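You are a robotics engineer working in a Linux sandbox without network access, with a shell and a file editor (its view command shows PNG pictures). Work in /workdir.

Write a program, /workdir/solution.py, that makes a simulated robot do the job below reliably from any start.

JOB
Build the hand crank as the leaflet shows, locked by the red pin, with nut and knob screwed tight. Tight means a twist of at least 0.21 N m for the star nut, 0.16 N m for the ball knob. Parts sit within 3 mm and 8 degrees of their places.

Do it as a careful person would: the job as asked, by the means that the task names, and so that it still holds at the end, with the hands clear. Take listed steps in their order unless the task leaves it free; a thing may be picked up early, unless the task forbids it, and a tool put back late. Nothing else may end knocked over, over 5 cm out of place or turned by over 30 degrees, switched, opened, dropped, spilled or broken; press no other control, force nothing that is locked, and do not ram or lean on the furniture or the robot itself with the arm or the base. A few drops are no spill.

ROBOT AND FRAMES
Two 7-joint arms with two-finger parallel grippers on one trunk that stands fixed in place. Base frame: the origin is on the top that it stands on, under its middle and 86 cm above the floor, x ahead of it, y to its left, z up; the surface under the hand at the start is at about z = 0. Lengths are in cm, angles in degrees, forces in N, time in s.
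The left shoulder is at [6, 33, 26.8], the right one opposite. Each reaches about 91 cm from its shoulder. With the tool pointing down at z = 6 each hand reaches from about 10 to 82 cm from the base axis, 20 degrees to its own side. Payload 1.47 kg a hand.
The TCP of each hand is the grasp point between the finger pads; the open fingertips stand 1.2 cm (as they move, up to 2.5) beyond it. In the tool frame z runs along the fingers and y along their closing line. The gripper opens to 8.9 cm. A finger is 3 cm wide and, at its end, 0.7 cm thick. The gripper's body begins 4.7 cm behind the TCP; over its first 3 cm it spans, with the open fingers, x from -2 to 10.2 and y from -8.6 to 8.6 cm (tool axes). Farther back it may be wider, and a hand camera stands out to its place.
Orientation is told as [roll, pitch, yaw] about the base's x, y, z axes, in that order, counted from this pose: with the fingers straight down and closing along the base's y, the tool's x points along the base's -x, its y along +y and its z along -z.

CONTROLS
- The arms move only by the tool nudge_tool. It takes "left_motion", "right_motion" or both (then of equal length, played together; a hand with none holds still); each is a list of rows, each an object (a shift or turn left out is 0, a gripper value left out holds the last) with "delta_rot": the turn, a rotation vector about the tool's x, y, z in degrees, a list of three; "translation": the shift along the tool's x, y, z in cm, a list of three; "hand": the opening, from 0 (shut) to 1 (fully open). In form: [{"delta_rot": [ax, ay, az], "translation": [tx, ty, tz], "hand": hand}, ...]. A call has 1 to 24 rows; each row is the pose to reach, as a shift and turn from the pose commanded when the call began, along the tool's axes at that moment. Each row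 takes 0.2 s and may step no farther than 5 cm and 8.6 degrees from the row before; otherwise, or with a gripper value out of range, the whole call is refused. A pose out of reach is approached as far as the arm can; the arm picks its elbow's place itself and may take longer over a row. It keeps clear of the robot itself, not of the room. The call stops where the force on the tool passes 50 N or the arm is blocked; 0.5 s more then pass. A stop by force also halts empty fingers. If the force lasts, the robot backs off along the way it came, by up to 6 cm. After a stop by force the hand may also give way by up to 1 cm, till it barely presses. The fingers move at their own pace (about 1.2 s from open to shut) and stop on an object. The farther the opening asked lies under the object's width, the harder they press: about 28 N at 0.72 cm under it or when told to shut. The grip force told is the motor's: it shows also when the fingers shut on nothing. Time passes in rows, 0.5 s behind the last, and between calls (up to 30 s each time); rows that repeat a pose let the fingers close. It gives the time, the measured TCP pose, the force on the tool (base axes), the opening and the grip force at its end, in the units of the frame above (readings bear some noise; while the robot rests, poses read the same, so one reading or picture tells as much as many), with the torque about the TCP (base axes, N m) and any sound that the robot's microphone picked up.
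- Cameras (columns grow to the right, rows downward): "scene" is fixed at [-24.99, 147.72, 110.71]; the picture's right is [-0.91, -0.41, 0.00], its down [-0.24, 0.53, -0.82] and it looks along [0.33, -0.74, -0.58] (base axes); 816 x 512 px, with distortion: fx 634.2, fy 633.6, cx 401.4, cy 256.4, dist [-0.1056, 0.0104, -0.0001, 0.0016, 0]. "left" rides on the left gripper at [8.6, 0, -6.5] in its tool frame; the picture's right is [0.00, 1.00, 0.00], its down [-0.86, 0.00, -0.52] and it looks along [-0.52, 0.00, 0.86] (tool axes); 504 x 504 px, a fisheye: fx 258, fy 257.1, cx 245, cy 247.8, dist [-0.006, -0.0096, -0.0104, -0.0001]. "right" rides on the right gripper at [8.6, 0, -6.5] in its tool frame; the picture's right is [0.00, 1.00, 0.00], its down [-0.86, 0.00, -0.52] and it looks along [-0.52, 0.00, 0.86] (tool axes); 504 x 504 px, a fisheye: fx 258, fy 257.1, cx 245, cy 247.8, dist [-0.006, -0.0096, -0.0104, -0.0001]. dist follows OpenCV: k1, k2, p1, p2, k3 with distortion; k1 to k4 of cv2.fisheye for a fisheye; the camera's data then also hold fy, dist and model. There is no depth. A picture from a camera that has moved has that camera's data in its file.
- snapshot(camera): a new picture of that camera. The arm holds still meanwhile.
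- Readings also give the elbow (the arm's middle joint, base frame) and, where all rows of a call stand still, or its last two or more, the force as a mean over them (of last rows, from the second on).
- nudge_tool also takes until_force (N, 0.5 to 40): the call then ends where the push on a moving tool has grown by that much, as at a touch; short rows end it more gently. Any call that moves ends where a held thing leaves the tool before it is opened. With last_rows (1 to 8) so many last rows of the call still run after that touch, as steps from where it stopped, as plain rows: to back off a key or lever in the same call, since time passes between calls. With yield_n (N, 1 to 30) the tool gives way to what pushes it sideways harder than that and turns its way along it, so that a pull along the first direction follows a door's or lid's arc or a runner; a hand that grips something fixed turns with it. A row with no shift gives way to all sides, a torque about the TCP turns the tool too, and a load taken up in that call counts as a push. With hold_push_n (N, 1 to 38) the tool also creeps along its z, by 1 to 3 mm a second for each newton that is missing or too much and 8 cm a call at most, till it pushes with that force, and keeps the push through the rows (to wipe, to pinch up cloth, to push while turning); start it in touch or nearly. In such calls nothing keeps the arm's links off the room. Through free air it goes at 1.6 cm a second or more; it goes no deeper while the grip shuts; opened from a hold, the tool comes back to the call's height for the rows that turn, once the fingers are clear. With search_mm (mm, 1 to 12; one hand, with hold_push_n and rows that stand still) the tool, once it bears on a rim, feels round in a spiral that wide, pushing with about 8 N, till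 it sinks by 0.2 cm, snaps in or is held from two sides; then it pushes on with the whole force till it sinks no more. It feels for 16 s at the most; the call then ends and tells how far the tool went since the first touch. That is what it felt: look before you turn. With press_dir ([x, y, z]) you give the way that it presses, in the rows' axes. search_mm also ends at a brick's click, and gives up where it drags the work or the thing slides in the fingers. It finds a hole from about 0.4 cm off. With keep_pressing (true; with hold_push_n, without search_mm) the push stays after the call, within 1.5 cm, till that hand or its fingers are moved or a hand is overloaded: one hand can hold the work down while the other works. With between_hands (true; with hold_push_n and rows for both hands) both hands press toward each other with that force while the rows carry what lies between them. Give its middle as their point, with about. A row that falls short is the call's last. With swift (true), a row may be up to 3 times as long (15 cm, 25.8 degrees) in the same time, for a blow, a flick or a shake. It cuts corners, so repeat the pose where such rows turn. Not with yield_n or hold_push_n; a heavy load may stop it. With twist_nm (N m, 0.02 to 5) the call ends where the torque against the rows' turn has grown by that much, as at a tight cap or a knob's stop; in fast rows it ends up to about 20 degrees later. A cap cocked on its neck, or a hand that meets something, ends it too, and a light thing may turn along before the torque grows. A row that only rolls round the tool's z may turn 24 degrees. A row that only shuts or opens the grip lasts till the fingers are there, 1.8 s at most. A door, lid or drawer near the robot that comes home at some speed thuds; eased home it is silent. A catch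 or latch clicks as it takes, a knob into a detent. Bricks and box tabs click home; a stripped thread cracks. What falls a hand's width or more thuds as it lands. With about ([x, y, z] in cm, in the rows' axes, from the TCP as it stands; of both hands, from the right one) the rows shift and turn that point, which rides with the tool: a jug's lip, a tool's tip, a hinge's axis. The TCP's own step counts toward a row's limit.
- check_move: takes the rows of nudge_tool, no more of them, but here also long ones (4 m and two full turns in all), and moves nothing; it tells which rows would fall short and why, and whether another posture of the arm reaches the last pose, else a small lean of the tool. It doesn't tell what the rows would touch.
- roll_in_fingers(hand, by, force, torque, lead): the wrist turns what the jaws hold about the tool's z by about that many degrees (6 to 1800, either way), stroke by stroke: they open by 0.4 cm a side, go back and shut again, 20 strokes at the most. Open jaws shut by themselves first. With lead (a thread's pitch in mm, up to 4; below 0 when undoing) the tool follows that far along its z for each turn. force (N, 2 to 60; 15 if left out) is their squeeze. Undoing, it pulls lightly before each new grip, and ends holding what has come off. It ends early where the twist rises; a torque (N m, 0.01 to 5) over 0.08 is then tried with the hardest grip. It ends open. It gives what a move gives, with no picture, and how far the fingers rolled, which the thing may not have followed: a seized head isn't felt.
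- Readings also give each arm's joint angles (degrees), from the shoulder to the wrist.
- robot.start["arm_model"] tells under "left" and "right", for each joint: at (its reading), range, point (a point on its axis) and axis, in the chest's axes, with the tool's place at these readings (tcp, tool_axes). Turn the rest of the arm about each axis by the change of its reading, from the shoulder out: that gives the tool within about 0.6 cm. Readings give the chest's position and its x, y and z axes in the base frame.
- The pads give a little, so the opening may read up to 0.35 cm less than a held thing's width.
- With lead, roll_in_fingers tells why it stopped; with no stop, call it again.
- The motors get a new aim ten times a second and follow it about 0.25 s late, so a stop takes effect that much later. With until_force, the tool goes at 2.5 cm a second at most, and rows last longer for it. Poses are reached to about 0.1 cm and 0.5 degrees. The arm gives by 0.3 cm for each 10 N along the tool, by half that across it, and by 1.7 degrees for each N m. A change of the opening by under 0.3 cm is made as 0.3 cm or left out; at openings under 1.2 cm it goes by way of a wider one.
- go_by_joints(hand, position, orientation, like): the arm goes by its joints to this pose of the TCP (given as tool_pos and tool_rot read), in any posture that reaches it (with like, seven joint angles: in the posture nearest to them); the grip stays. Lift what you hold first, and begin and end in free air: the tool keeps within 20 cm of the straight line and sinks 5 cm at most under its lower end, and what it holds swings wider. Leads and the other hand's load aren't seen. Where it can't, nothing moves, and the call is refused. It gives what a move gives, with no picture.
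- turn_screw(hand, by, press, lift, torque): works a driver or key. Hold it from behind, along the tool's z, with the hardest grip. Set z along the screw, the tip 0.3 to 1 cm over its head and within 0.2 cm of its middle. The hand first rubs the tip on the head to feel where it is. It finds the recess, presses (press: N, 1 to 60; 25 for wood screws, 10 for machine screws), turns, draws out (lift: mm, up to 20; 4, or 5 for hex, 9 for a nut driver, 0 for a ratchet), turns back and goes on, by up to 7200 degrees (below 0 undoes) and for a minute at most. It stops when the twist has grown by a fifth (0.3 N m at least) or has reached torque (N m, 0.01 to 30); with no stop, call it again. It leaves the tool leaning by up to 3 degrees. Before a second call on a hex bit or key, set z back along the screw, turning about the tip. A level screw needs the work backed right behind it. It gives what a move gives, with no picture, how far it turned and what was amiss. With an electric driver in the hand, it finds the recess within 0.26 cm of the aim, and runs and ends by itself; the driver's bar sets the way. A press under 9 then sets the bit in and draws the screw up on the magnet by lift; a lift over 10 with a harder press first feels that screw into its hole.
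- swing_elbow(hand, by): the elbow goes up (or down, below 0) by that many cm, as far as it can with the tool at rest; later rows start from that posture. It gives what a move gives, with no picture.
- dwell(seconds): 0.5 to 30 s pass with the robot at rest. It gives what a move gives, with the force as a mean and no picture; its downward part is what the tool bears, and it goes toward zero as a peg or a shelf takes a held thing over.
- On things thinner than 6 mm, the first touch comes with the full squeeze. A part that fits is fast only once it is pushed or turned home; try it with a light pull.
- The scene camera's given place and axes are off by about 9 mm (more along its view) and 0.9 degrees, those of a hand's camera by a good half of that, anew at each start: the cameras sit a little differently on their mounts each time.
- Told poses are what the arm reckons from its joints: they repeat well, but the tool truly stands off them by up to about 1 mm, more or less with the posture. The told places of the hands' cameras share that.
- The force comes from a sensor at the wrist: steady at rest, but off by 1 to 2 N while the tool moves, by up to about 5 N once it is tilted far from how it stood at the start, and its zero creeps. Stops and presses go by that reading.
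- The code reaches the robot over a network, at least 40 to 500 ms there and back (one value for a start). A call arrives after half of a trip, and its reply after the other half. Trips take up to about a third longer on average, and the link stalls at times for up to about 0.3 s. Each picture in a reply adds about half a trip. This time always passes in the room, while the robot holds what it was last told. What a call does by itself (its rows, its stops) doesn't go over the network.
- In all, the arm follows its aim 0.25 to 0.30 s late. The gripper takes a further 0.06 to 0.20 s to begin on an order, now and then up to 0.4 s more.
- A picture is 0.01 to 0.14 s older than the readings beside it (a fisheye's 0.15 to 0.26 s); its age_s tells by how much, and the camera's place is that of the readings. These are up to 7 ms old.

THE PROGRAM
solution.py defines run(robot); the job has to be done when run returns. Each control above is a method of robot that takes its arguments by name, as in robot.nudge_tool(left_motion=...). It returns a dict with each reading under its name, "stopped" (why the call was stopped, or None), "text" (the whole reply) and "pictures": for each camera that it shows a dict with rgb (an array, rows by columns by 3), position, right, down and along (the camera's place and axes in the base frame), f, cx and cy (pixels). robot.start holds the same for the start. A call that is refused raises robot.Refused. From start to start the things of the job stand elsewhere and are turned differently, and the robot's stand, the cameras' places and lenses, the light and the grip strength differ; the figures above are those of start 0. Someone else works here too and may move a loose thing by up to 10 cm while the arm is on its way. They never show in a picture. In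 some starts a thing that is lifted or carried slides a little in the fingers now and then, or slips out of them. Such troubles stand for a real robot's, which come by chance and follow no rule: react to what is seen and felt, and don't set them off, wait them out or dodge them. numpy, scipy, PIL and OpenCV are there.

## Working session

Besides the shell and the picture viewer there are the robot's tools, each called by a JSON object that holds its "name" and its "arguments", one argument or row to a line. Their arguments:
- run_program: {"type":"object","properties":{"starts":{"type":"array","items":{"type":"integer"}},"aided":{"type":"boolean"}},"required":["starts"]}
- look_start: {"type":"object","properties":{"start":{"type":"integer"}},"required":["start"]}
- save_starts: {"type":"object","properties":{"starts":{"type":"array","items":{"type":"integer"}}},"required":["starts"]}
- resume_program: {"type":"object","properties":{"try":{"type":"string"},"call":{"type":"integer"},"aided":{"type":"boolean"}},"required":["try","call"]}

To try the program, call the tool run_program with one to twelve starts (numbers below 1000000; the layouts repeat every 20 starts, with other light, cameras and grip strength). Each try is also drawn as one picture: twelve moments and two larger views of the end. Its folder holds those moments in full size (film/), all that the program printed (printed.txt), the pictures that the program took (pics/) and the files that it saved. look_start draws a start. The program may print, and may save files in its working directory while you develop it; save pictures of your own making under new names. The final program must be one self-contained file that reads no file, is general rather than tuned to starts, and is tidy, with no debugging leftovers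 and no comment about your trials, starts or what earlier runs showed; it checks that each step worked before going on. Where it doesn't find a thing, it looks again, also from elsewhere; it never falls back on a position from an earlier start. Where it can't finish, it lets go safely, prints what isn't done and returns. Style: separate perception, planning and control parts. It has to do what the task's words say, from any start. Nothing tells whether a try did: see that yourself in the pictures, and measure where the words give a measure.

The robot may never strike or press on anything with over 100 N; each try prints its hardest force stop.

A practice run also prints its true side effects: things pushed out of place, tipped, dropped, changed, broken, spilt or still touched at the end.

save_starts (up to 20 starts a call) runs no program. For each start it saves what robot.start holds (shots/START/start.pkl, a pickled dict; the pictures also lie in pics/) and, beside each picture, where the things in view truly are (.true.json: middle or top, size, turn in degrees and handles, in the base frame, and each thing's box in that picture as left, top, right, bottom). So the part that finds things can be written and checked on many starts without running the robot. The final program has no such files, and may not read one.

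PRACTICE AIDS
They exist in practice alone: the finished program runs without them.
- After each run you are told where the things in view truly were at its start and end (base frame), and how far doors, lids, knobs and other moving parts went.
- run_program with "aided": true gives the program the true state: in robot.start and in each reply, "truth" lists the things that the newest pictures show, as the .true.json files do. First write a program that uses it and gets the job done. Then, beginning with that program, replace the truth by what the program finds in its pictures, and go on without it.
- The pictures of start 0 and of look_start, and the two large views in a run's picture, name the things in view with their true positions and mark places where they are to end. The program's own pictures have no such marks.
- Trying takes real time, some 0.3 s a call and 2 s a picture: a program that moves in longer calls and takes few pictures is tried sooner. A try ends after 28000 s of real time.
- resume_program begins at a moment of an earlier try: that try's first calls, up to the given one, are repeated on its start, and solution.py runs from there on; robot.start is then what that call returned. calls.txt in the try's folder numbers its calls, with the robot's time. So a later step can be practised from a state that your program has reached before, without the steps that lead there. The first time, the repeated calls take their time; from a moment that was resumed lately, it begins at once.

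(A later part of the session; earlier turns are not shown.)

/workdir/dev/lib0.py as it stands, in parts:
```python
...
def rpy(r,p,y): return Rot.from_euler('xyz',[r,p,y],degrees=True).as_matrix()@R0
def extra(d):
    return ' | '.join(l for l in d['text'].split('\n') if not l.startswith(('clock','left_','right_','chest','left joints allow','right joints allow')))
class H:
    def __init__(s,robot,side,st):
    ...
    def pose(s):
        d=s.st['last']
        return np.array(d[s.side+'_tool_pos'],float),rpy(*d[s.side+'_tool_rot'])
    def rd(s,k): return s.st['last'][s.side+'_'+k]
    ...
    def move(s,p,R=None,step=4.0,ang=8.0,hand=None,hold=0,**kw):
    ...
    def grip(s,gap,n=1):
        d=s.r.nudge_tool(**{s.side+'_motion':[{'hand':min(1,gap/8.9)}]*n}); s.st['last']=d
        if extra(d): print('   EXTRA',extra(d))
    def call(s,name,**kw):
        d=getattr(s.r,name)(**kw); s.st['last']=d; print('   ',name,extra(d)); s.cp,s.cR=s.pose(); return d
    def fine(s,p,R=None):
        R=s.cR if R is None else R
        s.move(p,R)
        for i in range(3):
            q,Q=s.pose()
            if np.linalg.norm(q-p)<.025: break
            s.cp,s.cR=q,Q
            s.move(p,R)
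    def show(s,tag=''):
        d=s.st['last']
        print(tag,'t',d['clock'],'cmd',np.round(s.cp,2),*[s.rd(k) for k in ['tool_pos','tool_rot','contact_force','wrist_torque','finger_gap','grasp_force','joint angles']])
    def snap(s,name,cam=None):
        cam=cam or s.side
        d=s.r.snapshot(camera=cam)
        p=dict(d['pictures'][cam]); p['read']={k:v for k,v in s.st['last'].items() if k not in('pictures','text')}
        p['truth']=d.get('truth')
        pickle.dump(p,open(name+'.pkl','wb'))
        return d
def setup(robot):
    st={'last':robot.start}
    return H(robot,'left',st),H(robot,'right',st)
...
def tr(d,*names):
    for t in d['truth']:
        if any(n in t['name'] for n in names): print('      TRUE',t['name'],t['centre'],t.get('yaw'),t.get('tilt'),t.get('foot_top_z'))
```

```bash
cd /workdir; cat $(ls -d runs/* | tail -1)/printed.txt | sed -E 's/ \[[^]]*\]$//' | cut -c1-400
```

```text
 t 5.5 cmd [33. 33. 20.] [32.98, 32.96, 20.0] [-0.1, 0.1, -90.0] [0.0, -0.2, 0.1] [0.02, 0.0, 0.0] 8.89 0.0
   EXTRA stopped in row 13 (left hand): the force on the tool changed by as much as was asked; the commanded pose now lies on the row's line, as far along as the tool got
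touch 8.9 t 11.8 cmd [30.97 33.97  4.5 ] [30.97, 33.97, 4.5] [0.0, 0.0, -89.8] [0.1, -0.1, 0.1] [0.0, 0.03, 0.0] 8.89 0.1
    dwell 
 t 13.0 cmd [30.98 33.97  4.5 ] [30.98, 33.97, 4.5] [-0.1, 0.1, -89.8] [0.2, -0.2, 0.1] [0.02, 0.03, 0.0] 8.89 0.0
 t 13.9 cmd [31. 34.  8.] [30.93, 34.0, 7.97] [0.0, 0.1, -90.3] [0.2, 0.0, 0.2] [0.0, 0.03, 0.0] 8.89 0.0
   EXTRA stopped in row 13 (left hand): the force on the tool changed by as much as was asked; the commanded pose now lies on the row's line, as far along as the tool got
touch 3.4 t 19.8 cmd [31.   34.02  5.72] [31.0, 34.02, 5.72] [0.0, 0.0, -90.3] [-0.1, -0.2, 1.1] [0.03, 0.0, -0.01] 3.43 0.1
    dwell 
 t 20.9 cmd [31.   34.02  5.72] [31.0, 34.02, 5.72] [0.0, 0.0, -90.3] [-0.1, -0.1, 1.1] [0.02, 0.0, -0.01] 3.43 0.0
 t 21.8 cmd [31. 34.  8.] [30.99, 33.99, 8.01] [0.2, 0.1, -89.8] [0.3, -0.4, -0.3] [0.07, 0.04, 0.0] 3.43 0.0
   EXTRA stopped in row 13 (left hand): the force on the tool changed by as much as was asked; the commanded pose now lies on the row's line, as far along as the tool got
touch 1.8 t 27.2 cmd [30.98 34.01  5.79] [30.98, 34.01, 5.79] [0.1, 0.1, -89.8] [0.4, 0.0, 0.6] [0.01, 0.05, -0.01] 1.85 0.2
    dwell 
 t 28.4 cmd [30.98 34.01  5.79] [30.98, 34.01, 5.79] [0.2, 0.1, -89.8] [0.2, -0.1, 0.7] [0.01, 0.04, -0.01] 1.85 0.1
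 t 29.4 cmd [31. 34.  8.] [31.0, 33.99, 7.98] [-0.1, -0.2, -90.1] [0.4, -0.3, 0.0] [0.05, 0.06, -0.01] 1.85 0.1
step t 30.2 cmd [31.02 34.02  8.  ] [31.0, 34.0, 8.0] [-0.1, -0.2, -90.1] [0.3, -0.2, 0.2] [0.03, 0.05, -0.01] 1.85 0.1
step t 31.1 cmd [31.04 34.04  8.  ] [31.07, 34.01, 7.99] [-0.1, -0.2, -90.1] [0.4, 0.0, 0.0] [0.0, 0.06, -0.01] 1.85 0.1
step t 32.0 cmd [31.06 34.06  8.  ] [31.07, 34.0, 8.0] [-0.1, -0.2, -90.1] [0.2, 0.0, 0.0] [0.0, 0.04, -0.01] 1.85 0.0
step t 32.9 cmd [31.08 34.08  8.  ] [31.06, 34.09, 7.99] [-0.1, -0.2, -90.1] [0.3, 0.0, 0.3] [0.0, 0.05, -0.01] 1.85 0.0
      TRUE bronze thrust washer [26.8, 38.0, 4.3] -90.0 0
bronze at t 44.1 cmd [26.8  38.    6.34] [26.74, 38.03, 6.35] [-0.2, 0.1, -90.0] [0.2, -0.2, 0.2] [0.03, 0.02, 0.0] 4.93 0.0
bronze grip t 45.8 cmd [26.8  38.    6.34] [26.74, 38.04, 6.35] [-0.2, -0.3, -90.0] [0.1, -0.3, 0.4] [0.05, 0.02, 0.0] 3.41 28.3
bronze up t 47.5 cmd [26.8  38.    9.34] [26.77, 38.03, 9.35] [-0.2, -0.3, -90.0] [0.4, -0.2, -0.6] [0.03, 0.06, 0.0] 3.41 27.9
      TRUE bronze thrust washer [26.7, 38.0, 7.3] -90.0 0
bronze over t 55.5 cmd [36.3  26.   15.44] [36.24, 25.97, 15.5] [-0.3, 0.2, -90.0] [0.5, -0.2, 0.1] [0.04, 0.06, 0.0] 3.41 28.1
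      TRUE bronze thrust washer [36.2, 25.9, 13.4] -90.0 0
bronze down t 62.2 cmd [36.3  26.   13.04] [36.26, 25.98, 13.05] [-0.3, 0.2, -90.0] [0.5, 0.7, 0.1] [0.04, -0.05, -0.01] 3.41 28.1
bronze down t 68.5 cmd [36.3  26.   10.64] [36.28, 25.99, 10.69] [-0.3, 0.2, -90.0] [0.7, 0.3, 0.0] [0.0, 0.04, 0.01] 3.41 27.9
   EXTRA stopped in row 16 (left hand): the force on the tool changed by as much as was asked; the commanded pose now lies on the row's line, as far along as the tool got
bronze down t 72.5 cmd [36.28 25.98  9.25] [36.28, 25.98, 9.25] [-0.3, 0.2, -90.0] [0.7, 0.5, -0.5] [-0.01, 0.06, 0.0] 3.41 27.4
      TRUE bronze thrust washer [36.3, 26.0, 7.1] -90.0 0
      TRUE bronze thrust washer [36.3, 26.0, 6.8] -90.0 0
      TRUE brass bushing [30.3, 45.5, 5.2] -90.0 0
bushing at t 87.0 cmd [30.3 45.5  7.8] [30.27, 45.47, 7.83] [0.2, -0.2, -90.0] [0.0, 0.2, -0.1] [-0.04, 0.01, 0.01] 3.28 0.1
bushing grip t 88.5 cmd [30.3 45.5  7.8] [30.27, 45.48, 7.82] [0.2, -0.2, -90.0] [0.2, 0.3, -0.1] [-0.04, 0.04, 0.0] 1.8 28.2
bushing up t 90.4 cmd [30.3 45.5 10.8] [30.3, 45.5, 10.82] [-0.2, -0.2, -89.9] [0.1, 0.1, -0.5] [-0.02, 0.03, -0.01] 1.8 27.5
      TRUE brass bushing [30.3, 45.5, 8.1] -90.0 0
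bushing over t 97.1 cmd [36.3 26.  17.7] [36.29, 26.0, 17.75] [0.1, 0.1, -89.9] [0.2, 0.1, -0.5] [-0.01, 0.03, 0.0] 1.8 28.0
      TRUE brass bushing [36.3, 26.1, 15.1] -90.0 0
bushing down t 103.6 cmd [36.3 26.  15.3] [36.28, 25.97, 15.29] [0.1, 0.1, -89.9] [0.1, -0.2, -0.4] [0.03, 0.01, 0.01] 1.8 28.1
bushing down t 110.0 cmd [36.3 26.  12.9] [36.29, 25.98, 12.89] [0.1, 0.1, -89.9] [0.1, 0.3, -0.4] [-0.05, 0.02, 0.01] 1.8 27.6
   EXTRA stopped in row 15 (left hand): the force on the tool changed by as much as was asked; the commanded pose now lies on the row's line, as far along as the tool got
bushing down t 114.0 cmd [36.28 25.96 11.57] [36.28, 25.96, 11.57] [0.1, 0.1, -89.9] [0.1, 0.2, 0.5] [-0.05, 0.01, 0.0] 1.8 27.8
      TRUE brass bushing [36.3, 26.0, 8.9] -90.0 0
      TRUE brass bushing [36.3, 26.0, 8.9] -90.0 0
      TRUE chain sprocket [38.3, 39.0, 5.1] -90.0 0
sprocket at t 129.6 cmd [38.3 39.   8. ] [38.32, 39.03, 7.92] [-0.2, 0.0, -89.9] [0.2, -0.1, -0.1] [0.01, 0.04, 0.01] 3.87 0.2
sprocket grip t 131.3 cmd [38.3 39.   8. ] [38.32, 39.03, 7.94] [-0.2, 0.0, -89.9] [0.2, -0.2, 0.1] [0.02, 0.03, 0.0] 2.4 28.4
sprocket up t 133.0 cmd [38.3 39.  11. ] [38.31, 39.03, 10.97] [-0.2, 0.0, -89.9] [0.7, 0.3, -1.4] [-0.05, 0.11, 0.0] 2.4 28.2
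      TRUE chain sprocket [38.3, 39.0, 8.2] -90.0 0
sprocket over t 139.2 cmd [36.3 26.  17.9] [36.19, 26.04, 17.91] [0.4, 0.5, -90.0] [0.4, -0.1, -1.6] [0.01, 0.06, 0.0] 2.4 27.3
      TRUE chain sprocket [36.2, 26.0, 15.1] -90.0 1
sprocket down t 145.8 cmd [36.3 26.  15.5] [36.24, 26.0, 15.58] [0.4, 0.5, -90.0] [0.5, 0.1, -1.2] [-0.02, 0.07, 0.01] 2.4 28.0
   EXTRA stopped in row 12 (left hand): the force on the tool changed by as much as was asked; the commanded pose now lies on the row's line, as far along as the tool got
sprocket down t 149.0 cmd [36.2  26.   14.58] [36.2, 26.0, 14.58] [0.4, 0.5, -90.0] [0.0, -0.1, -2.3] [0.01, 0.01, 0.0] 2.4 27.6
      TRUE chain sprocket [36.2, 26.0, 11.8] -90.0 1
    nudge_tool the left tool went since the first touch: [-0.1, 0.18, -0.19] | stopped in row 3 (left hand): it sank and bears again, or is held from two sides; the commanded pose is now the measured one
sprocket search t 157.7 cmd [36.16 26.19 14.35] [36.16, 26.19, 14.35] [0.9, -0.2, -90.2] [0.4, -0.2, -2.2] [0.04, 0.04, 0.0] 2.4 27.9
   EXTRA stopped in row 3 (left hand): the force on the tool changed by as much as was asked; the commanded pose now lies on the row's line, as far along as the tool got
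sprocket down t 159.0 cmd [36.17 26.19 14.34] [36.17, 26.19, 14.34] [0.9, -0.3, -90.2] [0.3, -0.2, -2.4] [0.02, 0.04, 0.0] 2.4 28.1
      TRUE chain sprocket [36.2, 26.1, 11.6] -90.0 1
    nudge_tool the left tool went since the first touch:
sprocket search t 176.3 cmd [36.11 25.84 14.  ] [36.11, 25.84, 14.0] [1.3, 0.8, -92.5] [-1.3, 2.7, 9.1] [0.08, 0.07, 0.06] 2.4 28.5
   EXTRA stopped in row 3 (left hand): the force on the tool changed by as much as was asked; the commanded pose now lies on the row's line, as far along as the tool got
sprocket down t 177.5 cmd [36.09 25.84 14.04] [36.09, 25.84, 14.04] [1.1, 1.0, -91.5] [2.2, 1.0, -1.4] [0.05, -0.06, 0.01] 2.4 27.7
      TRUE chain sprocket [36.1, 25.8, 11.2] -92.0 2
    nudge_tool the left tool went since the first touch:
sprocket search t 194.9 cmd [36.26 25.94 13.73] [36.26, 25.94, 13.73] [-0.2, 1.3, -90.5] [0.5, 4.0, 4.1] [0.05, 0.1, -0.01] 2.4 28.0
   EXTRA stopped in row 2 (left hand): the force on the tool changed by as much as was asked; the commanded pose now lies on the row's line, as far along as the tool got
sprocket down t 196.0 cmd [36.24 25.93 13.73] [36.24, 25.93, 13.73] [0.0, 1.4, -90.4] [2.9, 3.9, -0.2] [0.0, 0.02, 0.0] 2.4 28.0
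      TRUE chain sprocket [36.2, 26.0, 10.9] -90.0 1
    nudge_tool the left tool went since the first touch:
sprocket search t 213.5 cmd [36.2  26.02 13.43] [36.2, 26.02, 13.43] [0.0, 0.0, -91.6] [-0.6, -0.8, 5.8] [-0.03, 0.03, 0.01] 2.4 27.8
   EXTRA stopped in row 2 (left hand): the force on the tool changed by as much as was asked; the commanded pose now lies on the row's line, as far along as the tool got
sprocket down t 214.6 cmd [36.16 26.03 13.43] [36.16, 26.03, 13.43] [0.2, 0.0, -91.6] [2.5, 0.6, -0.4] [0.01, 0.01, 0.01] 2.4 27.5
      TRUE chain sprocket [36.2, 26.0, 10.6] -92.0 0
    nudge_tool the left tool went since the first touch: [0.01, 0.18, -0.25] | stopped in row 3 (left hand): it sank and bears again, or is held from two sides; the commanded pose is now the measured one
sprocket search t 225.3 cmd [36.19 26.2  13.17] [36.19, 26.2, 13.17] [0.2, -0.7, -92.5] [2.2, -0.9, -2.3] [-0.07, 0.03, 0.0] 2.4 27.4
   EXTRA stopped in row 3 (left hand): the force on the tool changed by as much as was asked; the commanded pose now lies on the row's line, as far along as the tool got
sprocket down t 226.6 cmd [36.2  26.21 13.18] [36.2, 26.21, 13.18] [0.2, -0.6, -92.5] [1.2, -0.1, -2.2] [-0.05, 0.02, 0.01] 2.4 28.1
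      TRUE chain sprocket [36.2, 26.1, 10.4] -92.0 1
    nudge_tool the left tool went since the first touch: [-0.04, -0.29, -0.05] | stopped in row 3 (left hand): it sank and bears again, or is held from two sides; the commanded pose is now the measured one
sprocket search t 233.7 cmd [36.23 25.89 13.11] [36.23, 25.89, 13.11] [0.5, -0.1, -91.8] [0.3, 0.6, -1.8] [0.0, 0.05, 0.0] 2.4 28.1
   EXTRA stopped in row 3 (left hand): the force on the tool changed by as much as was asked; the commanded pose now lies on the row's line, as far along as the tool got
sprocket down t 234.9 cmd [36.24 25.88 13.12] [36.24, 25.88, 13.12] [0.5, -0.1, -91.8] [0.5, 0.2, -1.7] [-0.03, 0.08, 0.0] 2.4 28.6
      TRUE chain sprocket [36.3, 25.9, 10.3] -92.0 0
    nudge_tool the left tool went since the first touch: [-0.12, 0.31, -0.06] | stopped in row 3 (left hand): it sank and bears again, or is held from two sides; the commanded pose is now the measured one
sprocket search t 242.5 cmd [36.16 26.21 13.06] [36.16, 26.21, 13.06] [1.4, -0.7, -92.0] [1.3, -0.2, -2.2] [-0.05, 0.03, 0.01] 2.4 28.0
   EXTRA stopped in row 3 (left hand): the force on the tool changed by as much as was asked; the commanded pose now lies on the row's line, as far along as the tool got
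sprocket down t 243.8 cmd [36.16 26.21 13.05] [36.16, 26.21, 13.05] [1.4, -0.7, -92.0] [1.1, 0.1, -1.9] [-0.04, 0.04, 0.01] 2.4 28.1
      TRUE chain sprocket [36.2, 26.2, 10.2] -92.0 1
    nudge_tool the left tool went since the first touch: [0.08, -0.34, -0.12] | stopped in row 3 (left hand): it sank and bears again, or is held from two sides; the commanded pose is now the measured one
sprocket search t 255.7 cmd [36.29 25.88 12.9 ] [36.29, 25.88, 12.9] [1.9, 0.4, -92.3] [0.4, 0.2, -1.9] [0.01, 0.08, 0.01] 2.4 27.8
   EXTRA stopped in row 3 (left hand): the force on the tool changed by as much as was asked; the commanded pose now lies on the row's line, as far along as the tool got
sprocket down t 256.9 cmd [36.27 25.88 12.89] [36.27, 25.88, 12.89] [1.9, 0.4, -92.3] [0.5, 0.1, -1.9] [-0.02, 0.08, 0.01] 2.4 27.8
      TRUE chain sprocket [36.4, 25.9, 10.1] -92.0 2
    nudge_tool the left tool went since the first touch: [-0.2, 0.3, -0.05] | stopped in row 3 (left hand): it sank and bears again, or is held from two sides; the commanded pose is now the measured one
sprocket search t 264.6 cmd [36.12 26.18 12.82] [36.12, 26.18, 12.82] [2.6, -0.4, -92.8] [1.1, -1.0, -2.3] [-0.03, 0.08, 0.01] 2.4 28.2
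   EXTRA stopped in row 3 (left hand): the force on the tool changed by as much as was asked; the commanded pose now lies on the row's line, as far along as the tool got
sprocket down t 265.8 cmd [36.15 26.18 12.82] [36.15, 26.18, 12.82] [2.2, -0.3, -92.6] [0.5, 0.0, -2.1] [-0.06, 0.04, 0.0] 2.4 27.8
      TRUE chain sprocket [36.2, 26.1, 10.0] -93.0 2
    nudge_tool the left tool went since the first touch: [-0.04, -0.27, -0.03] | stopped in row 3 (left hand): it sank and bears again, or is held from two sides; the commanded pose is now the measured one
sprocket search t 271.5 cmd [36.16 25.9  12.8 ] [36.16, 25.9, 12.8] [2.3, 0.2, -92.0] [0.4, 1.1, 0.2] [-0.02, 0.12, 0.0] 2.4 27.6
   EXTRA stopped in row 3 (left hand): the force on the tool changed by as much as was asked; the commanded pose now lies on the row's line, as far along as the tool got
sprocket down t 272.8 cmd [36.16 25.9  12.8 ] [36.16, 25.9, 12.8] [2.0, 0.1, -91.9] [0.0, 0.5, 0.1] [-0.05, 0.02, -0.01] 2.4 28.2
      TRUE chain sprocket [36.3, 25.9, 10.0] -92.0 2
    nudge_tool the left tool went since the first touch: [-0.12, 0.28, -0.09] | stopped in row 3 (left hand): it sank and bears again, or is held from two sides; the commanded pose is now the measured one
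sprocket search t 280.7 cmd [36.07 26.19 12.71] [36.07, 26.19, 12.71] [2.5, -0.8, -91.7] [0.8, -0.6, -2.2] [-0.04, 0.07, 0.0] 2.4 28.2
   EXTRA stopped in row 3 (left hand): the force on the tool changed by as much as was asked; the commanded pose now lies on the row's line, as far along as the tool got
sprocket down t 281.9 cmd [36.1  26.14 12.72] [36.1, 26.14, 12.72] [2.5, -0.3, -91.7] [0.7, -0.3, -2.3] [-0.02, 0.02, 0.01] 2.4 28.1
      TRUE chain sprocket [36.2, 26.1, 9.9] -92.0 2
    nudge_tool the left tool went since the first touch: [-0.11, -0.21, -0.03] | stopped in row 3 (left hand): it sank and bears again, or is held from two sides; the commanded pose is now the measured one
sprocket search t 287.9 cmd [36.06 25.93 12.67] [36.06, 25.93, 12.67] [2.7, 0.1, -91.2] [0.3, 1.0, -2.0] [-0.01, 0.05, 0.01] 2.4 27.9
   EXTRA stopped in row 3 (left hand): the force on the tool changed by as much as was asked; the commanded pose now lies on the row's line, as far along as the tool got
sprocket down t 289.4 cmd [36.1  25.93 12.65] [36.1, 25.93, 12.65] [2.5, 0.1, -91.2] [0.9, 0.1, -0.8] [0.02, 0.11, 0.01] 2.4 27.7
      TRUE chain sprocket [36.2, 25.9, 9.8] -91.0 2
    nudge_tool the left tool went since the first touch: [-0.03, 0.27, -0.05] | stopped in row 3 (left hand): it sank and bears again, or is held from two sides; the commanded pose is now the measured one
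sprocket search t 296.4 cmd [36.1  26.17 12.57] [36.1, 26.17, 12.57] [2.8, -0.4, -91.8] [1.3, -1.3, -2.2] [-0.05, 0.04, 0.0] 2.4 28.1
```

```bash
cd /workdir; grep -nE " (139|14[0-9])\.[0-9] s" runs/004_start1/calls.txt
python3 - <<'E'
s=open('dev/lib0.py').read()
s=s.replace("""    return ' | '.join(l for l in d['text'].split('\\n') if not l.startswith(('clock','left_','right_','chest','left joints allow','right joints allow')))""",
"""    t=' | '.join(l for l in d['text'].split('\\n') if not l.startswith(('clock','left_','right_','chest','left joints allow','right joints allow')))
    return t.replace("the force on the tool changed by as much as was asked; the commanded pose now lies on the row's line, as far along as the tool got",'TOUCH').replace('; the commanded pose is now the measured one','')""")
s=s.replace("'t',d['clock'],'cmd',np.round(s.cp,2),","d['clock'],").replace(",'grasp_force','joint angles']",",'grasp_force']")
open('dev/lib0.py','w').write(s)
E
cat > dev/e4.py <<'E'
def run(robot):
    L,R=setup(robot)
    Y=rpy(0,0,-90)
    for k in range(12):
        L.move(L.cp-[0,0,.3],step=.1); L.show('push')
        if L.rd('contact_force')[2]>25: break
    L.move(L.cp+[0,0,.7]);L.show()
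    L.grip(3.4); L.move([*L.cp[:2],17],Y,hold=1); tr(L.snap('sprocket_h'),'sprock','mount')
    def pick(n,xy,z,w):
        L.grip(w+1.5)
        L.move([*L.cp[:2],17],Y); L.move([*xy,17],Y); L.fine([*xy,z+3],Y); L.snap(n+'_a')
        L.fine([*xy,z],Y); L.snap(n+'_b')
        L.grip(0); L.show(n+' grip'); L.snap(n+'_c')
        L.move([*xy,z+3],Y,step=1,hold=1); L.show(n+' up'); tr(L.snap(n+'_d'),n)
    def put(n,xy,z0,z1,w,F=10):
        L.move([*L.cp[:2],z0+1],Y); L.move([*xy,z0+1],Y); L.fine([*xy,z0],Y); L.show(n+' over'); tr(L.snap(n+'_e'),n)
        while L.cp[2]>z1+.01:
            d=L.move([*xy,max(z1,L.cp[2]-2.4)],Y,step=.1,until_force=F); L.show(n+' down')
            if d['stopped']: break
        tr(L.snap(n+'_g'),n)
    def rel(n,w):
        L.grip(w+1); L.move([*L.cp[:2],17],Y,hold=1); tr(L.snap(n+'_h'),n,'mount')
    S=(36.3,26.0)
    pick('arm',(41.8,4.0),3.45+2.5,1.9); put('arm',(36.3,22),13.2+.2+2.5,8.9+.2+2.5-.4,1.9); rel('arm',1.9)
    pick('steel',(25.8,30),3.95+2.48,3.0); put('steel',S,13.2-.15+2.48,10.8+2.48-.4,3.0,3); rel('steel',3)
    pick('nut',(26.3,12),3.7+2.47,3.0); put('nut',S,13.2+.4+2.47,11.1+.4+2.47,3.0,4)
    for k in range(5):
        d=L.call('roll_in_fingers',hand='left',by=720,force=15,torque=.3,lead=1.25); L.show('rolled'); tr(L.snap(f'nut_r{k}'),'nut')
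E
cat dev/lib0.py dev/e4.py > solution.py
```

```text
111:111 139.2 s nudge_tool
112:112 139.4 s snapshot
113:113 144.9 s nudge_tool
114:114 145.8 s nudge_tool
115:115 149.0 s nudge_tool
116:116 149.1 s snapshot
```

{"name": "resume_program", "arguments": {
  "try": "004_start1",
  "call": 115,
  "aided": true
}}

```text
start 1: the program ran to its end; ended at 491 s after 103 calls; force stops 0; side effects: none; picture: runs/005_start1/film.png
truly, at the start (base frame, cm): bronze thrust washer middle [26.8, 38.0, 4.3], turned -90.0 degrees; brass bushing middle [30.3, 45.5, 5.2], turned -90.0 degrees; chain sprocket middle [38.3, 39.0, 5.1], turned -90.0 degrees; crank arm middle [41.8, 2.2, 4.5], turned -90.0 degrees; steel top washer middle [25.8, 30.0, 4.2], turned -90.0 degrees; lock pin middle [31.3, -3.5, 6.9], turned -90.0 degrees; star nut middle [26.3, 12.0, 4.1], turned -90.0 degrees; ball knob middle [28.3, 4.0, 5.3], turned -90.0 degrees; nut middle [58.4, 41.8, 37.6], turned 102.0 degrees; wing nut middle [58.4, 32.0, 38.1], turned 102.0 degrees; plywood sample middle [30.0, 61.0, 0.6], turned 90.0 degrees; bottom third sixteen-drawer parts cabinet drawer middle [61.3, 40.2, 38.9], slid to 0.0 (shut 0.0, open 12.5); bottom right sixteen-drawer parts cabinet drawer middle [61.3, 30.5, 38.9], slid to 0.0 (shut 0.0, open 12.5); crank mount middle [36.3, 21.0, 8.1], turned -90.0 degrees; crank leaflet middle [58.0, 18.0, 13.0], turned -90.0 degrees; crank parts board middle [34.3, 21.0, 4.3], turned -90.0 degrees
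truly, at the end (base frame, cm): bronze thrust washer middle [36.3, 26.0, 6.8], turned -102.0 degrees; brass bushing middle [36.3, 26.0, 8.9], turned -106.0 degrees; chain sprocket middle [36.4, 26.0, 10.7], turned -106.0 degrees; crank arm middle [28.5, 18.7, 5.0], turned -63.0 degrees; steel top washer middle [36.5, 25.9, 12.7], turned 54.0 degrees; lock pin middle [31.3, -3.5, 6.9], turned -90.0 degrees; star nut middle [36.3, 26.0, 13.7], turned -85.0 degrees; ball knob middle [28.3, 4.0, 5.3], turned -90.0 degrees; crank mount middle [36.3, 21.0, 8.1], turned -90.0 degrees; crank parts board middle [34.3, 21.0, 4.3], turned -90.0 degrees; crank leaflet middle [58.0, 18.0, 13.0], turned -90.0 degrees; nail middle [56.0, -25.0, 8.1], slid to 0.0 (shut 0.0, open 3.6); burred steel strip middle [41.0, -25.0, 0.3], turned 86.0 degrees; block with a started nail middle [56.0, -25.0, 3.2], turned 83.0 degrees; corded drill middle [39.1, -50.1, 3.1], turned 180.0 degrees; drill chuck middle [50.6, -43.5, 3.1], turned to 0.0 degrees (shut 0.0, open 360.0)
truly, parts that move: bottom third sixteen-drawer parts cabinet drawer slides from 0 (shut) to 125 (open) mm: 0 at the start, 0 to 0 on the way, 0 at the end; bottom right sixteen-drawer parts cabinet drawer slides from 0 (shut) to 125 (open) mm: 0 at the start, 0 to 0 on the way, 0 at the end; nail slides from 0 (shut) to 36 (open) mm: 0 at the start, 0 to 0 on the way, 0 at the end; drill chuck turns from 0 (shut) to 360 (open) degrees: 0 at the start, 0 to 0 on the way, 0 at the end
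 [0.3, -0.1, -90.1] [0.3, 0.3, 0.9] [-0.05, 0.08, 0.0] 2.99 27.5
      TRUE steel top washer [36.2, 26.0, 13.1] -90.0 1 [13.0, 13.3]
      TRUE burred steel strip [41.0, -25.0, 0.3] 86.0 0 [0.0, 0.5]
      TRUE steel top washer [36.2, 26.0, 13.1] -90.0 1 [13.0, 13.3]
      TRUE crank mount [36.3, 21.0, 8.1] -90.0 0 [3.3, 12.9]
      TRUE burred steel strip [41.0, -25.0, 0.3] 86.0 0 [0.0, 0.5]
nut grip 227.4 [26.34, 12.01, 6.18] [-0.2, 0.0, -90.2] [0.0, 0.2, 0.4] [-0.03, -0.01, -0.01] 3.12 28.3
nut up 229.1 [26.31, 11.96, 9.22] [-0.2, 0.0, -90.2] [0.0, 0.2, -0.2] [-0.03, 0.0, 0.0] 3.12 27.5
      TRUE star nut [26.3, 12.0, 7.1] -90.0 0 [6.3, 7.9]
nut over 235.9 [36.33, 26.0, 16.18] [0.2, -0.2, -90.0] [-1.0, -1.0, 9.4] [-0.01, 0.17, 0.0] 3.12 28.6
      TRUE star nut [36.3, 26.0, 14.1] -90.0 0 [13.2, 14.9]
      TRUE wing nut [58.4, 32.0, 38.1] 102.0 0 [37.2, 39.1]
   EXTRA stopped in row 7 (left hand): TOUCH
nut down 238.2 [36.26, 25.95, 15.79] [0.2, 0.4, -90.0] [0.8, 0.6, 1.1] [0.0, 0.06, 0.0] 3.12 27.7
      TRUE star nut [36.3, 26.0, 13.7] -90.0 1 [12.9, 14.5]
      TRUE wing nut [58.4, 32.0, 38.1] 102.0 0 [37.2, 39.1]
    roll_in_fingers fingers rolled: 720.0 | strokes: 5
rolled 281.1 [36.3, 25.97, 15.75] [-0.2, -1.0, 89.7] [0.0, -0.1, 0.6] [0.01, 0.0, 0.0] 4.73 0.0
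      TRUE star nut [36.3, 25.9, 13.7] -89.0 0 [12.9, 14.5]
      TRUE wing nut [58.4, 32.0, 38.1] 102.0 0 [37.2, 39.1]
    roll_in_fingers fingers rolled: 720.0 | strokes: 6
rolled 333.8 [36.25, 26.03, 15.72] [0.5, -1.1, 88.8] [0.2, 0.2, 0.1] [-0.02, 0.03, -0.01] 4.69 0.0
      TRUE star nut [36.2, 26.0, 13.7] -89.0 0 [12.9, 14.5]
      TRUE wing nut [58.4, 32.0, 38.1] 102.0 0 [37.2, 39.1]
    roll_in_fingers fingers rolled: 720.0 | strokes: 6
rolled 386.3 [36.29, 25.93, 15.8] [0.4, -1.2, 87.9] [0.1, 0.1, 0.4] [-0.04, 0.02, 0.0] 4.73 0.1
      TRUE star nut [36.3, 26.0, 13.7] -85.0 1 [12.8, 14.5]
      TRUE wing nut [58.4, 32.0, 38.1] 102.0 0 [37.2, 39.1]
    roll_in_fingers fingers rolled: 720.0 | strokes: 6
rolled 438.8 [36.27, 25.98, 15.76] [0.3, -1.2, 87.4] [0.1, 0.0, 0.5] [-0.02, 0.02, 0.0] 4.69 0.0
      TRUE star nut [36.2, 26.0, 13.7] -85.0 1 [12.8, 14.5]
      TRUE wing nut [58.4, 32.0, 38.1] 102.0 0 [37.2, 39.1]
    roll_in_fingers fingers rolled: 720.0 | strokes: 6
rolled 491.2 [36.27, 25.89, 15.78] [0.0, -1.3, 86.1] [0.2, 0.3, 0.5] [-0.04, 0.04, 0.01] 4.69 0.0
      TRUE star nut [36.3, 26.0, 13.7] -85.0 1 [12.8, 14.5]
      TRUE wing nut [58.4, 32.0, 38.1] 102.0 0 [37.2, 39.1]
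```

```bash
cd /workdir; cat $(ls -d runs/* | tail -1)/printed.txt | cut -c1-400 | head -62
```

```text
push 150.4 [36.25, 25.99, 14.57] [0.3, 0.5, -90.0] [-2.5, 0.5, 4.7] [0.05, 0.1, 0.0] 2.4 28.1
push 151.9 [36.33, 25.96, 14.47] [0.4, 0.5, -90.0] [-4.0, 0.9, 9.7] [0.05, 0.17, 0.0] 2.4 27.7
push 153.4 [36.36, 25.96, 14.33] [0.4, 0.5, -90.0] [-4.0, 1.6, 12.6] [0.07, 0.25, -0.01] 2.4 27.6
push 154.8 [36.39, 25.96, 14.31] [0.4, 0.5, -90.0] [-5.1, 0.3, 18.9] [0.05, 0.37, -0.01] 2.4 27.5
push 156.3 [36.44, 25.96, 14.31] [0.4, 0.5, -90.0] [-7.9, 0.8, 25.4] [0.08, 0.47, 0.0] 2.4 27.9
 157.2 [36.42, 25.97, 14.31] [0.5, 0.5, -90.0] [-0.6, -0.7, 9.8] [0.05, 0.22, 0.0] 2.4 28.0
      TRUE chain sprocket [36.4, 26.0, 11.5] -90.0 1 [9.6, 13.4]
      TRUE crank mount [36.3, 21.0, 8.1] -90.0 0 [3.3, 12.9]
arm grip 175.1 [41.76, 4.01, 5.94] [0.0, 0.1, -90.0] [0.4, 0.1, 0.4] [-0.04, 0.07, -0.03] 1.87 27.8
arm up 176.8 [41.76, 4.02, 8.97] [0.0, 0.2, -90.0] [0.0, 0.0, -1.2] [0.01, 0.0, 0.02] 1.87 28.0
      TRUE crank arm [41.8, 2.2, 7.5] -90.0 0 [6.2, 8.8]
arm over 183.4 [36.29, 21.96, 15.88] [0.3, 0.3, -90.1] [1.8, 1.0, 3.1] [0.23, -0.07, -0.06] 1.87 27.3
      TRUE crank arm [36.3, 20.2, 14.4] -90.0 0 [13.1, 15.7]
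   EXTRA stopped in row 13 (left hand): TOUCH
arm down 186.9 [36.28, 21.94, 15.3] [0.1, -0.1, -90.0] [0.5, 0.0, -1.1] [-0.05, 0.08, 0.01] 1.91 28.0
      TRUE crank arm [36.3, 20.1, 13.8] -90.0 7 [11.4, 16.1]
      TRUE crank arm [36.0, 20.0, 11.4] -89.0 35 [6.0, 16.9]
      TRUE crank mount [36.3, 21.0, 8.1] -90.0 0 [3.3, 12.9]
steel grip 202.5 [25.81, 30.05, 6.49] [-0.4, -0.1, -90.0] [0.0, 0.5, 0.6] [-0.09, 0.02, 0.01] 2.99 28.3
steel up 204.2 [25.82, 30.04, 9.41] [-0.2, 0.0, -90.1] [0.7, 0.4, 0.0] [-0.06, 0.09, 0.0] 2.99 27.7
      TRUE steel top washer [25.8, 30.0, 7.1] -90.0 0 [7.0, 7.3]
      TRUE burred steel strip [41.0, -25.0, 0.3] 86.0 0 [0.0, 0.5]
steel over 210.4 [36.25, 25.98, 15.57] [0.2, 0.0, -90.1] [-3.0, 0.8, 11.3] [0.01, 0.23, 0.01] 2.99 28.5
      TRUE steel top washer [36.3, 25.9, 13.3] -90.0 1 [13.1, 13.4]
      TRUE burred steel strip [41.0, -25.0, 0.3] 86.0 0 [0.0, 0.5]
   EXTRA stopped in row 2 (left hand): TOUCH
steel down 211.8 [36.18, 26.01, 15.39] [0.3, -0.1, -90.1] [0.3, 0.3, 0.9] [-0.05, 0.08, 0.0] 2.99 27.5
      TRUE steel top washer [36.2, 26.0, 13.1] -90.0 1 [13.0, 13.3]
      TRUE burred steel strip [41.0, -25.0, 0.3] 86.0 0 [0.0, 0.5]
      TRUE steel top washer [36.2, 26.0, 13.1] -90.0 1 [13.0, 13.3]
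      TRUE crank mount [36.3, 21.0, 8.1] -90.0 0 [3.3, 12.9]
      TRUE burred steel strip [41.0, -25.0, 0.3] 86.0 0 [0.0, 0.5]
nut grip 227.4 [26.34, 12.01, 6.18] [-0.2, 0.0, -90.2] [0.0, 0.2, 0.4] [-0.03, -0.01, -0.01] 3.12 28.3
nut up 229.1 [26.31, 11.96, 9.22] [-0.2, 0.0, -90.2] [0.0, 0.2, -0.2] [-0.03, 0.0, 0.0] 3.12 27.5
      TRUE star nut [26.3, 12.0, 7.1] -90.0 0 [6.3, 7.9]
nut over 235.9 [36.33, 26.0, 16.18] [0.2, -0.2, -90.0] [-1.0, -1.0, 9.4] [-0.01, 0.17, 0.0] 3.12 28.6
      TRUE star nut [36.3, 26.0, 14.1] -90.0 0 [13.2, 14.9]
      TRUE wing nut [58.4, 32.0, 38.1] 102.0 0 [37.2, 39.1]
   EXTRA stopped in row 7 (left hand): TOUCH
nut down 238.2 [36.26, 25.95, 15.79] [0.2, 0.4, -90.0] [0.8, 0.6, 1.1] [0.0, 0.06, 0.0] 3.12 27.7
      TRUE star nut [36.3, 26.0, 13.7] -90.0 1 [12.9, 14.5]
      TRUE wing nut [58.4, 32.0, 38.1] 102.0 0 [37.2, 39.1]
    roll_in_fingers fingers rolled: 720.0 | strokes: 5
rolled 281.1 [36.3, 25.97, 15.75] [-0.2, -1.0, 89.7] [0.0, -0.1, 0.6] [0.01, 0.0, 0.0] 4.73 0.0
      TRUE star nut [36.3, 25.9, 13.7] -89.0 0 [12.9, 14.5]
      TRUE wing nut [58.4, 32.0, 38.1] 102.0 0 [37.2, 39.1]
    roll_in_fingers fingers rolled: 720.0 | strokes: 6
rolled 333.8 [36.25, 26.03, 15.72] [0.5, -1.1, 88.8] [0.2, 0.2, 0.1] [-0.02, 0.03, -0.01] 4.69 0.0
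      TRUE star nut [36.2, 26.0, 13.7] -89.0 0 [12.9, 14.5]
      TRUE wing nut [58.4, 32.0, 38.1] 102.0 0 [37.2, 39.1]
    roll_in_fingers fingers rolled: 720.0 | strokes: 6
rolled 386.3 [36.29, 25.93, 15.8] [0.4, -1.2, 87.9] [0.1, 0.1, 0.4] [-0.04, 0.02, 0.0] 4.73 0.1
      TRUE star nut [36.3, 26.0, 13.7] -85.0 1 [12.8, 14.5]
      TRUE wing nut [58.4, 32.0, 38.1] 102.0 0 [37.2, 39.1]
    roll_in_fingers fingers rolled: 720.0 | strokes: 6
rolled 438.8 [36.27, 25.98, 15.76] [0.3, -1.2, 87.4] [0.1, 0.0, 0.5] [-0.02, 0.02, 0.0] 4.69 0.0
      TRUE star nut [36.2, 26.0, 13.7] -85.0 1 [12.8, 14.5]
      TRUE wing nut [58.4, 32.0, 38.1] 102.0 0 [37.2, 39.1]
    roll_in_fingers fingers rolled: 720.0 | strokes: 6
rolled 491.2 [36.27, 25.89, 15.78] [0.0, -1.3, 86.1] [0.2, 0.3, 0.5] [-0.04, 0.04, 0.01] 4.69 0.0
      TRUE star nut [36.3, 26.0, 13.7] -85.0 1 [12.8, 14.5]
      TRUE wing nut [58.4, 32.0, 38.1] 102.0 0 [37.2, 39.1]
```

```bash
cd /workdir; cat > dev/e5.py <<'E'
def run(robot):
    L,R=setup(robot)
    Y=rpy(0,0,-90)
    L.move([36.5,26.2,19],rpy(0,-2,-90)); L.move([36.3,26.,17],rpy(0,0,-90)); L.show()
    L.cp,L.cR=L.pose()
    L.move([36.3,26,15.7],Y,step=.1);L.show(); tr(L.snap('a'),'sprock','bush')
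    for k in range(12):
        L.move(L.cp-[0,0,.2],step=.1); L.show('push')
        if L.rd('contact_force')[2]>5: break
    tr(L.snap('a'),'sprock','bush')
    L.call('nudge_tool',left_motion=[{}]*8,hold_push_n=15); L.show('15')
    L.call('nudge_tool',left_motion=[{'delta_rot':[0,0,a]} for a in (3,6,3,0,-3,-6,-3,0)*2],hold_push_n=15); L.show('15 twist')
    tr(L.snap('a'),'sprock','bush')
    L.call('nudge_tool',left_motion=[{'delta_rot':[0,0,a]} for a in (3,6,3,0,-3,-6,-3,0)*2],hold_push_n=15,yield_n=1); L.show('15 twist yield')
    tr(L.snap('a'),'sprock','bush')
    L.call('nudge_tool',left_motion=[{}]*16,hold_push_n=30,yield_n=1); L.show('30 yield')
    tr(L.snap('a'),'sprock','bush')
E
cat dev/lib0.py dev/e5.py > solution.py
```

```text
(no output)
```

{"name": "resume_program", "arguments": {
  "try": "004_start1",
  "call": 112,
  "aided": true
}}

```text
start 1: the program ran to its end; ended at 163 s after 15 calls; force stops 0; side effects: crank sprocket is still touched; picture: runs/006_start1/film.png
truly, at the start (base frame, cm): bronze thrust washer middle [26.8, 38.0, 4.3], turned -90.0 degrees; brass bushing middle [30.3, 45.5, 5.2], turned -90.0 degrees; chain sprocket middle [38.3, 39.0, 5.1], turned -90.0 degrees; crank arm middle [41.8, 2.2, 4.5], turned -90.0 degrees; steel top washer middle [25.8, 30.0, 4.2], turned -90.0 degrees; lock pin middle [31.3, -3.5, 6.9], turned -90.0 degrees; star nut middle [26.3, 12.0, 4.1], turned -90.0 degrees; ball knob middle [28.3, 4.0, 5.3], turned -90.0 degrees; nut middle [58.4, 41.8, 37.6], turned 102.0 degrees; wing nut middle [58.4, 32.0, 38.1], turned 102.0 degrees; plywood sample middle [30.0, 61.0, 0.6], turned 90.0 degrees; bottom third sixteen-drawer parts cabinet drawer middle [61.3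, 40.2, 38.9], slid to 0.0 (shut 0.0, open 12.5); bottom right sixteen-drawer parts cabinet drawer middle [61.3, 30.5, 38.9], slid to 0.0 (shut 0.0, open 12.5); crank mount middle [36.3, 21.0, 8.1], turned -90.0 degrees; crank leaflet middle [58.0, 18.0, 13.0], turned -90.0 degrees; crank parts board middle [34.3, 21.0, 4.3], turned -90.0 degrees
truly, at the end (base frame, cm): bronze thrust washer middle [36.3, 25.9, 6.8], turned -90.0 degrees; brass bushing middle [36.3, 26.0, 8.9], turned -91.0 degrees; chain sprocket middle [36.6, 25.9, 12.6], turned -90.0 degrees; crank arm middle [41.8, 2.2, 4.5], turned -90.0 degrees; steel top washer middle [25.8, 30.0, 4.2], turned -90.0 degrees; lock pin middle [31.3, -3.5, 6.9], turned -90.0 degrees; star nut middle [26.3, 12.0, 4.1], turned -90.0 degrees; ball knob middle [28.3, 4.0, 5.3], turned -90.0 degrees; crank mount middle [36.3, 21.0, 8.1], turned -90.0 degrees; crank parts board middle [34.3, 21.0, 4.3], turned -90.0 degrees; crank leaflet middle [58.0, 18.0, 13.0], turned -90.0 degrees; nail middle [56.0, -25.0, 8.1], slid to 0.0 (shut 0.0, open 3.6); burred steel strip middle [41.0, -25.0, 0.3], turned 86.0 degrees; block with a started nail middle [56.0, -25.0, 3.2], turned 83.0 degrees; corded drill middle [39.1, -50.1, 3.1], turned 180.0 degrees; drill chuck middle [50.6, -43.5, 3.1], turned to 0.0 degrees (shut 0.0, open 360.0)
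truly, parts that move: bottom third sixteen-drawer parts cabinet drawer slides from 0 (shut) to 125 (open) mm: 0 at the start, 0 to 0 on the way, 0 at the end; bottom right sixteen-drawer parts cabinet drawer slides from 0 (shut) to 125 (open) mm: 0 at the start, 0 to 0 on the way, 0 at the end; nail slides from 0 (shut) to 36 (open) mm: 0 at the start, 0 to 0 on the way, 0 at the end; drill chuck turns from 0 (shut) to 360 (open) degrees: 0 at the start, 0 to 0 on the way, 0 at the end
 141.2 [36.3, 25.98, 16.99] [-0.2, -0.3, -90.0] [0.3, 0.4, -1.5] [-0.06, 0.05, 0.0] 2.4 27.8
 144.5 [36.28, 26.01, 15.61] [0.2, 0.2, -90.0] [0.0, 0.3, -1.6] [-0.05, 0.02, 0.0] 2.4 28.0
      TRUE brass bushing [36.3, 26.0, 8.9] -90.0 0 [7.0, 10.8]
      TRUE chain sprocket [36.3, 26.0, 12.9] -90.0 0 [11.0, 14.8]
push 145.8 [36.32, 26.01, 15.51] [0.3, 0.2, -90.1] [0.1, 0.0, -1.4] [0.0, 0.02, 0.0] 2.4 27.8
push 146.9 [36.36, 26.0, 15.47] [0.2, 0.2, -90.1] [-1.1, 0.2, 2.9] [0.01, 0.06, -0.01] 2.4 28.4
push 148.0 [36.39, 25.99, 15.47] [0.1, 0.2, -90.1] [-2.8, 0.6, 7.6] [0.03, 0.2, -0.01] 2.4 28.5
      TRUE brass bushing [36.3, 26.0, 8.9] -90.0 0 [7.0, 10.8]
      TRUE chain sprocket [36.4, 26.0, 12.6] -90.0 0 [10.8, 14.5]
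    nudge_tool 
15 150.5 [36.43, 25.97, 15.44] [0.2, 0.2, -90.1] [-3.5, 1.3, 13.0] [0.06, 0.28, -0.02] 2.4 28.3
    nudge_tool 
15 twist 154.4 [36.62, 25.91, 15.44] [0.5, 0.0, -89.9] [-0.3, -0.5, 12.5] [-0.05, 0.13, 0.06] 2.4 27.9
      TRUE brass bushing [36.3, 26.0, 8.9] -92.0 0 [7.0, 10.8]
      TRUE chain sprocket [36.6, 25.9, 12.6] -90.0 0 [10.8, 14.5]
    nudge_tool 
15 twist yield 158.5 [36.62, 25.93, 15.44] [0.4, 0.0, -89.8] [-0.4, -0.1, 12.2] [-0.04, 0.08, 0.04] 2.4 27.9
      TRUE brass bushing [36.3, 26.0, 8.9] -91.0 0 [7.0, 10.8]
      TRUE chain sprocket [36.6, 25.9, 12.6] -90.0 0 [10.8, 14.5]
    nudge_tool 
30 yield 162.6 [36.61, 25.94, 15.19] [0.2, -0.1, -90.5] [1.0, -1.3, 27.7] [-0.11, 0.09, 0.01] 2.4 28.3
      TRUE brass bushing [36.3, 26.0, 8.9] -91.0 0 [7.0, 10.8]
      TRUE chain sprocket [36.6, 25.9, 12.6] -90.0 0 [10.8, 14.5]
```

```bash
cd /workdir; cat > dev/e5.py <<'E'
def run(robot):
    L,R=setup(robot)
    Y=rpy(0,0,-90)
    L.grip(3.2); L.call('dwell',seconds=2); tr(L.snap('a'),'sprock','bush')
    L.grip(0); L.show()
    L.move(L.cp+[0,0,.5],step=.1);L.show('lifted'); tr(L.snap('b'),'sprock','bush')
    L.move(L.cp-[0,0,.5],step=.1);L.show('back'); tr(L.snap('b'),'sprock','bush')
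    p=L.cp.copy()
    for k,a in enumerate((-95,-100,-105,-110,-115,-120,-105,-90)):
        L.move(p-[0,0,.15*(k+1)],rpy(0,0,a),step=.1,ang=3);L.show(f'turn {a}'); tr(L.snap('c'),'sprock','bush')
E
cat dev/lib0.py dev/e5.py > solution.py
```

```text
(no output)
```

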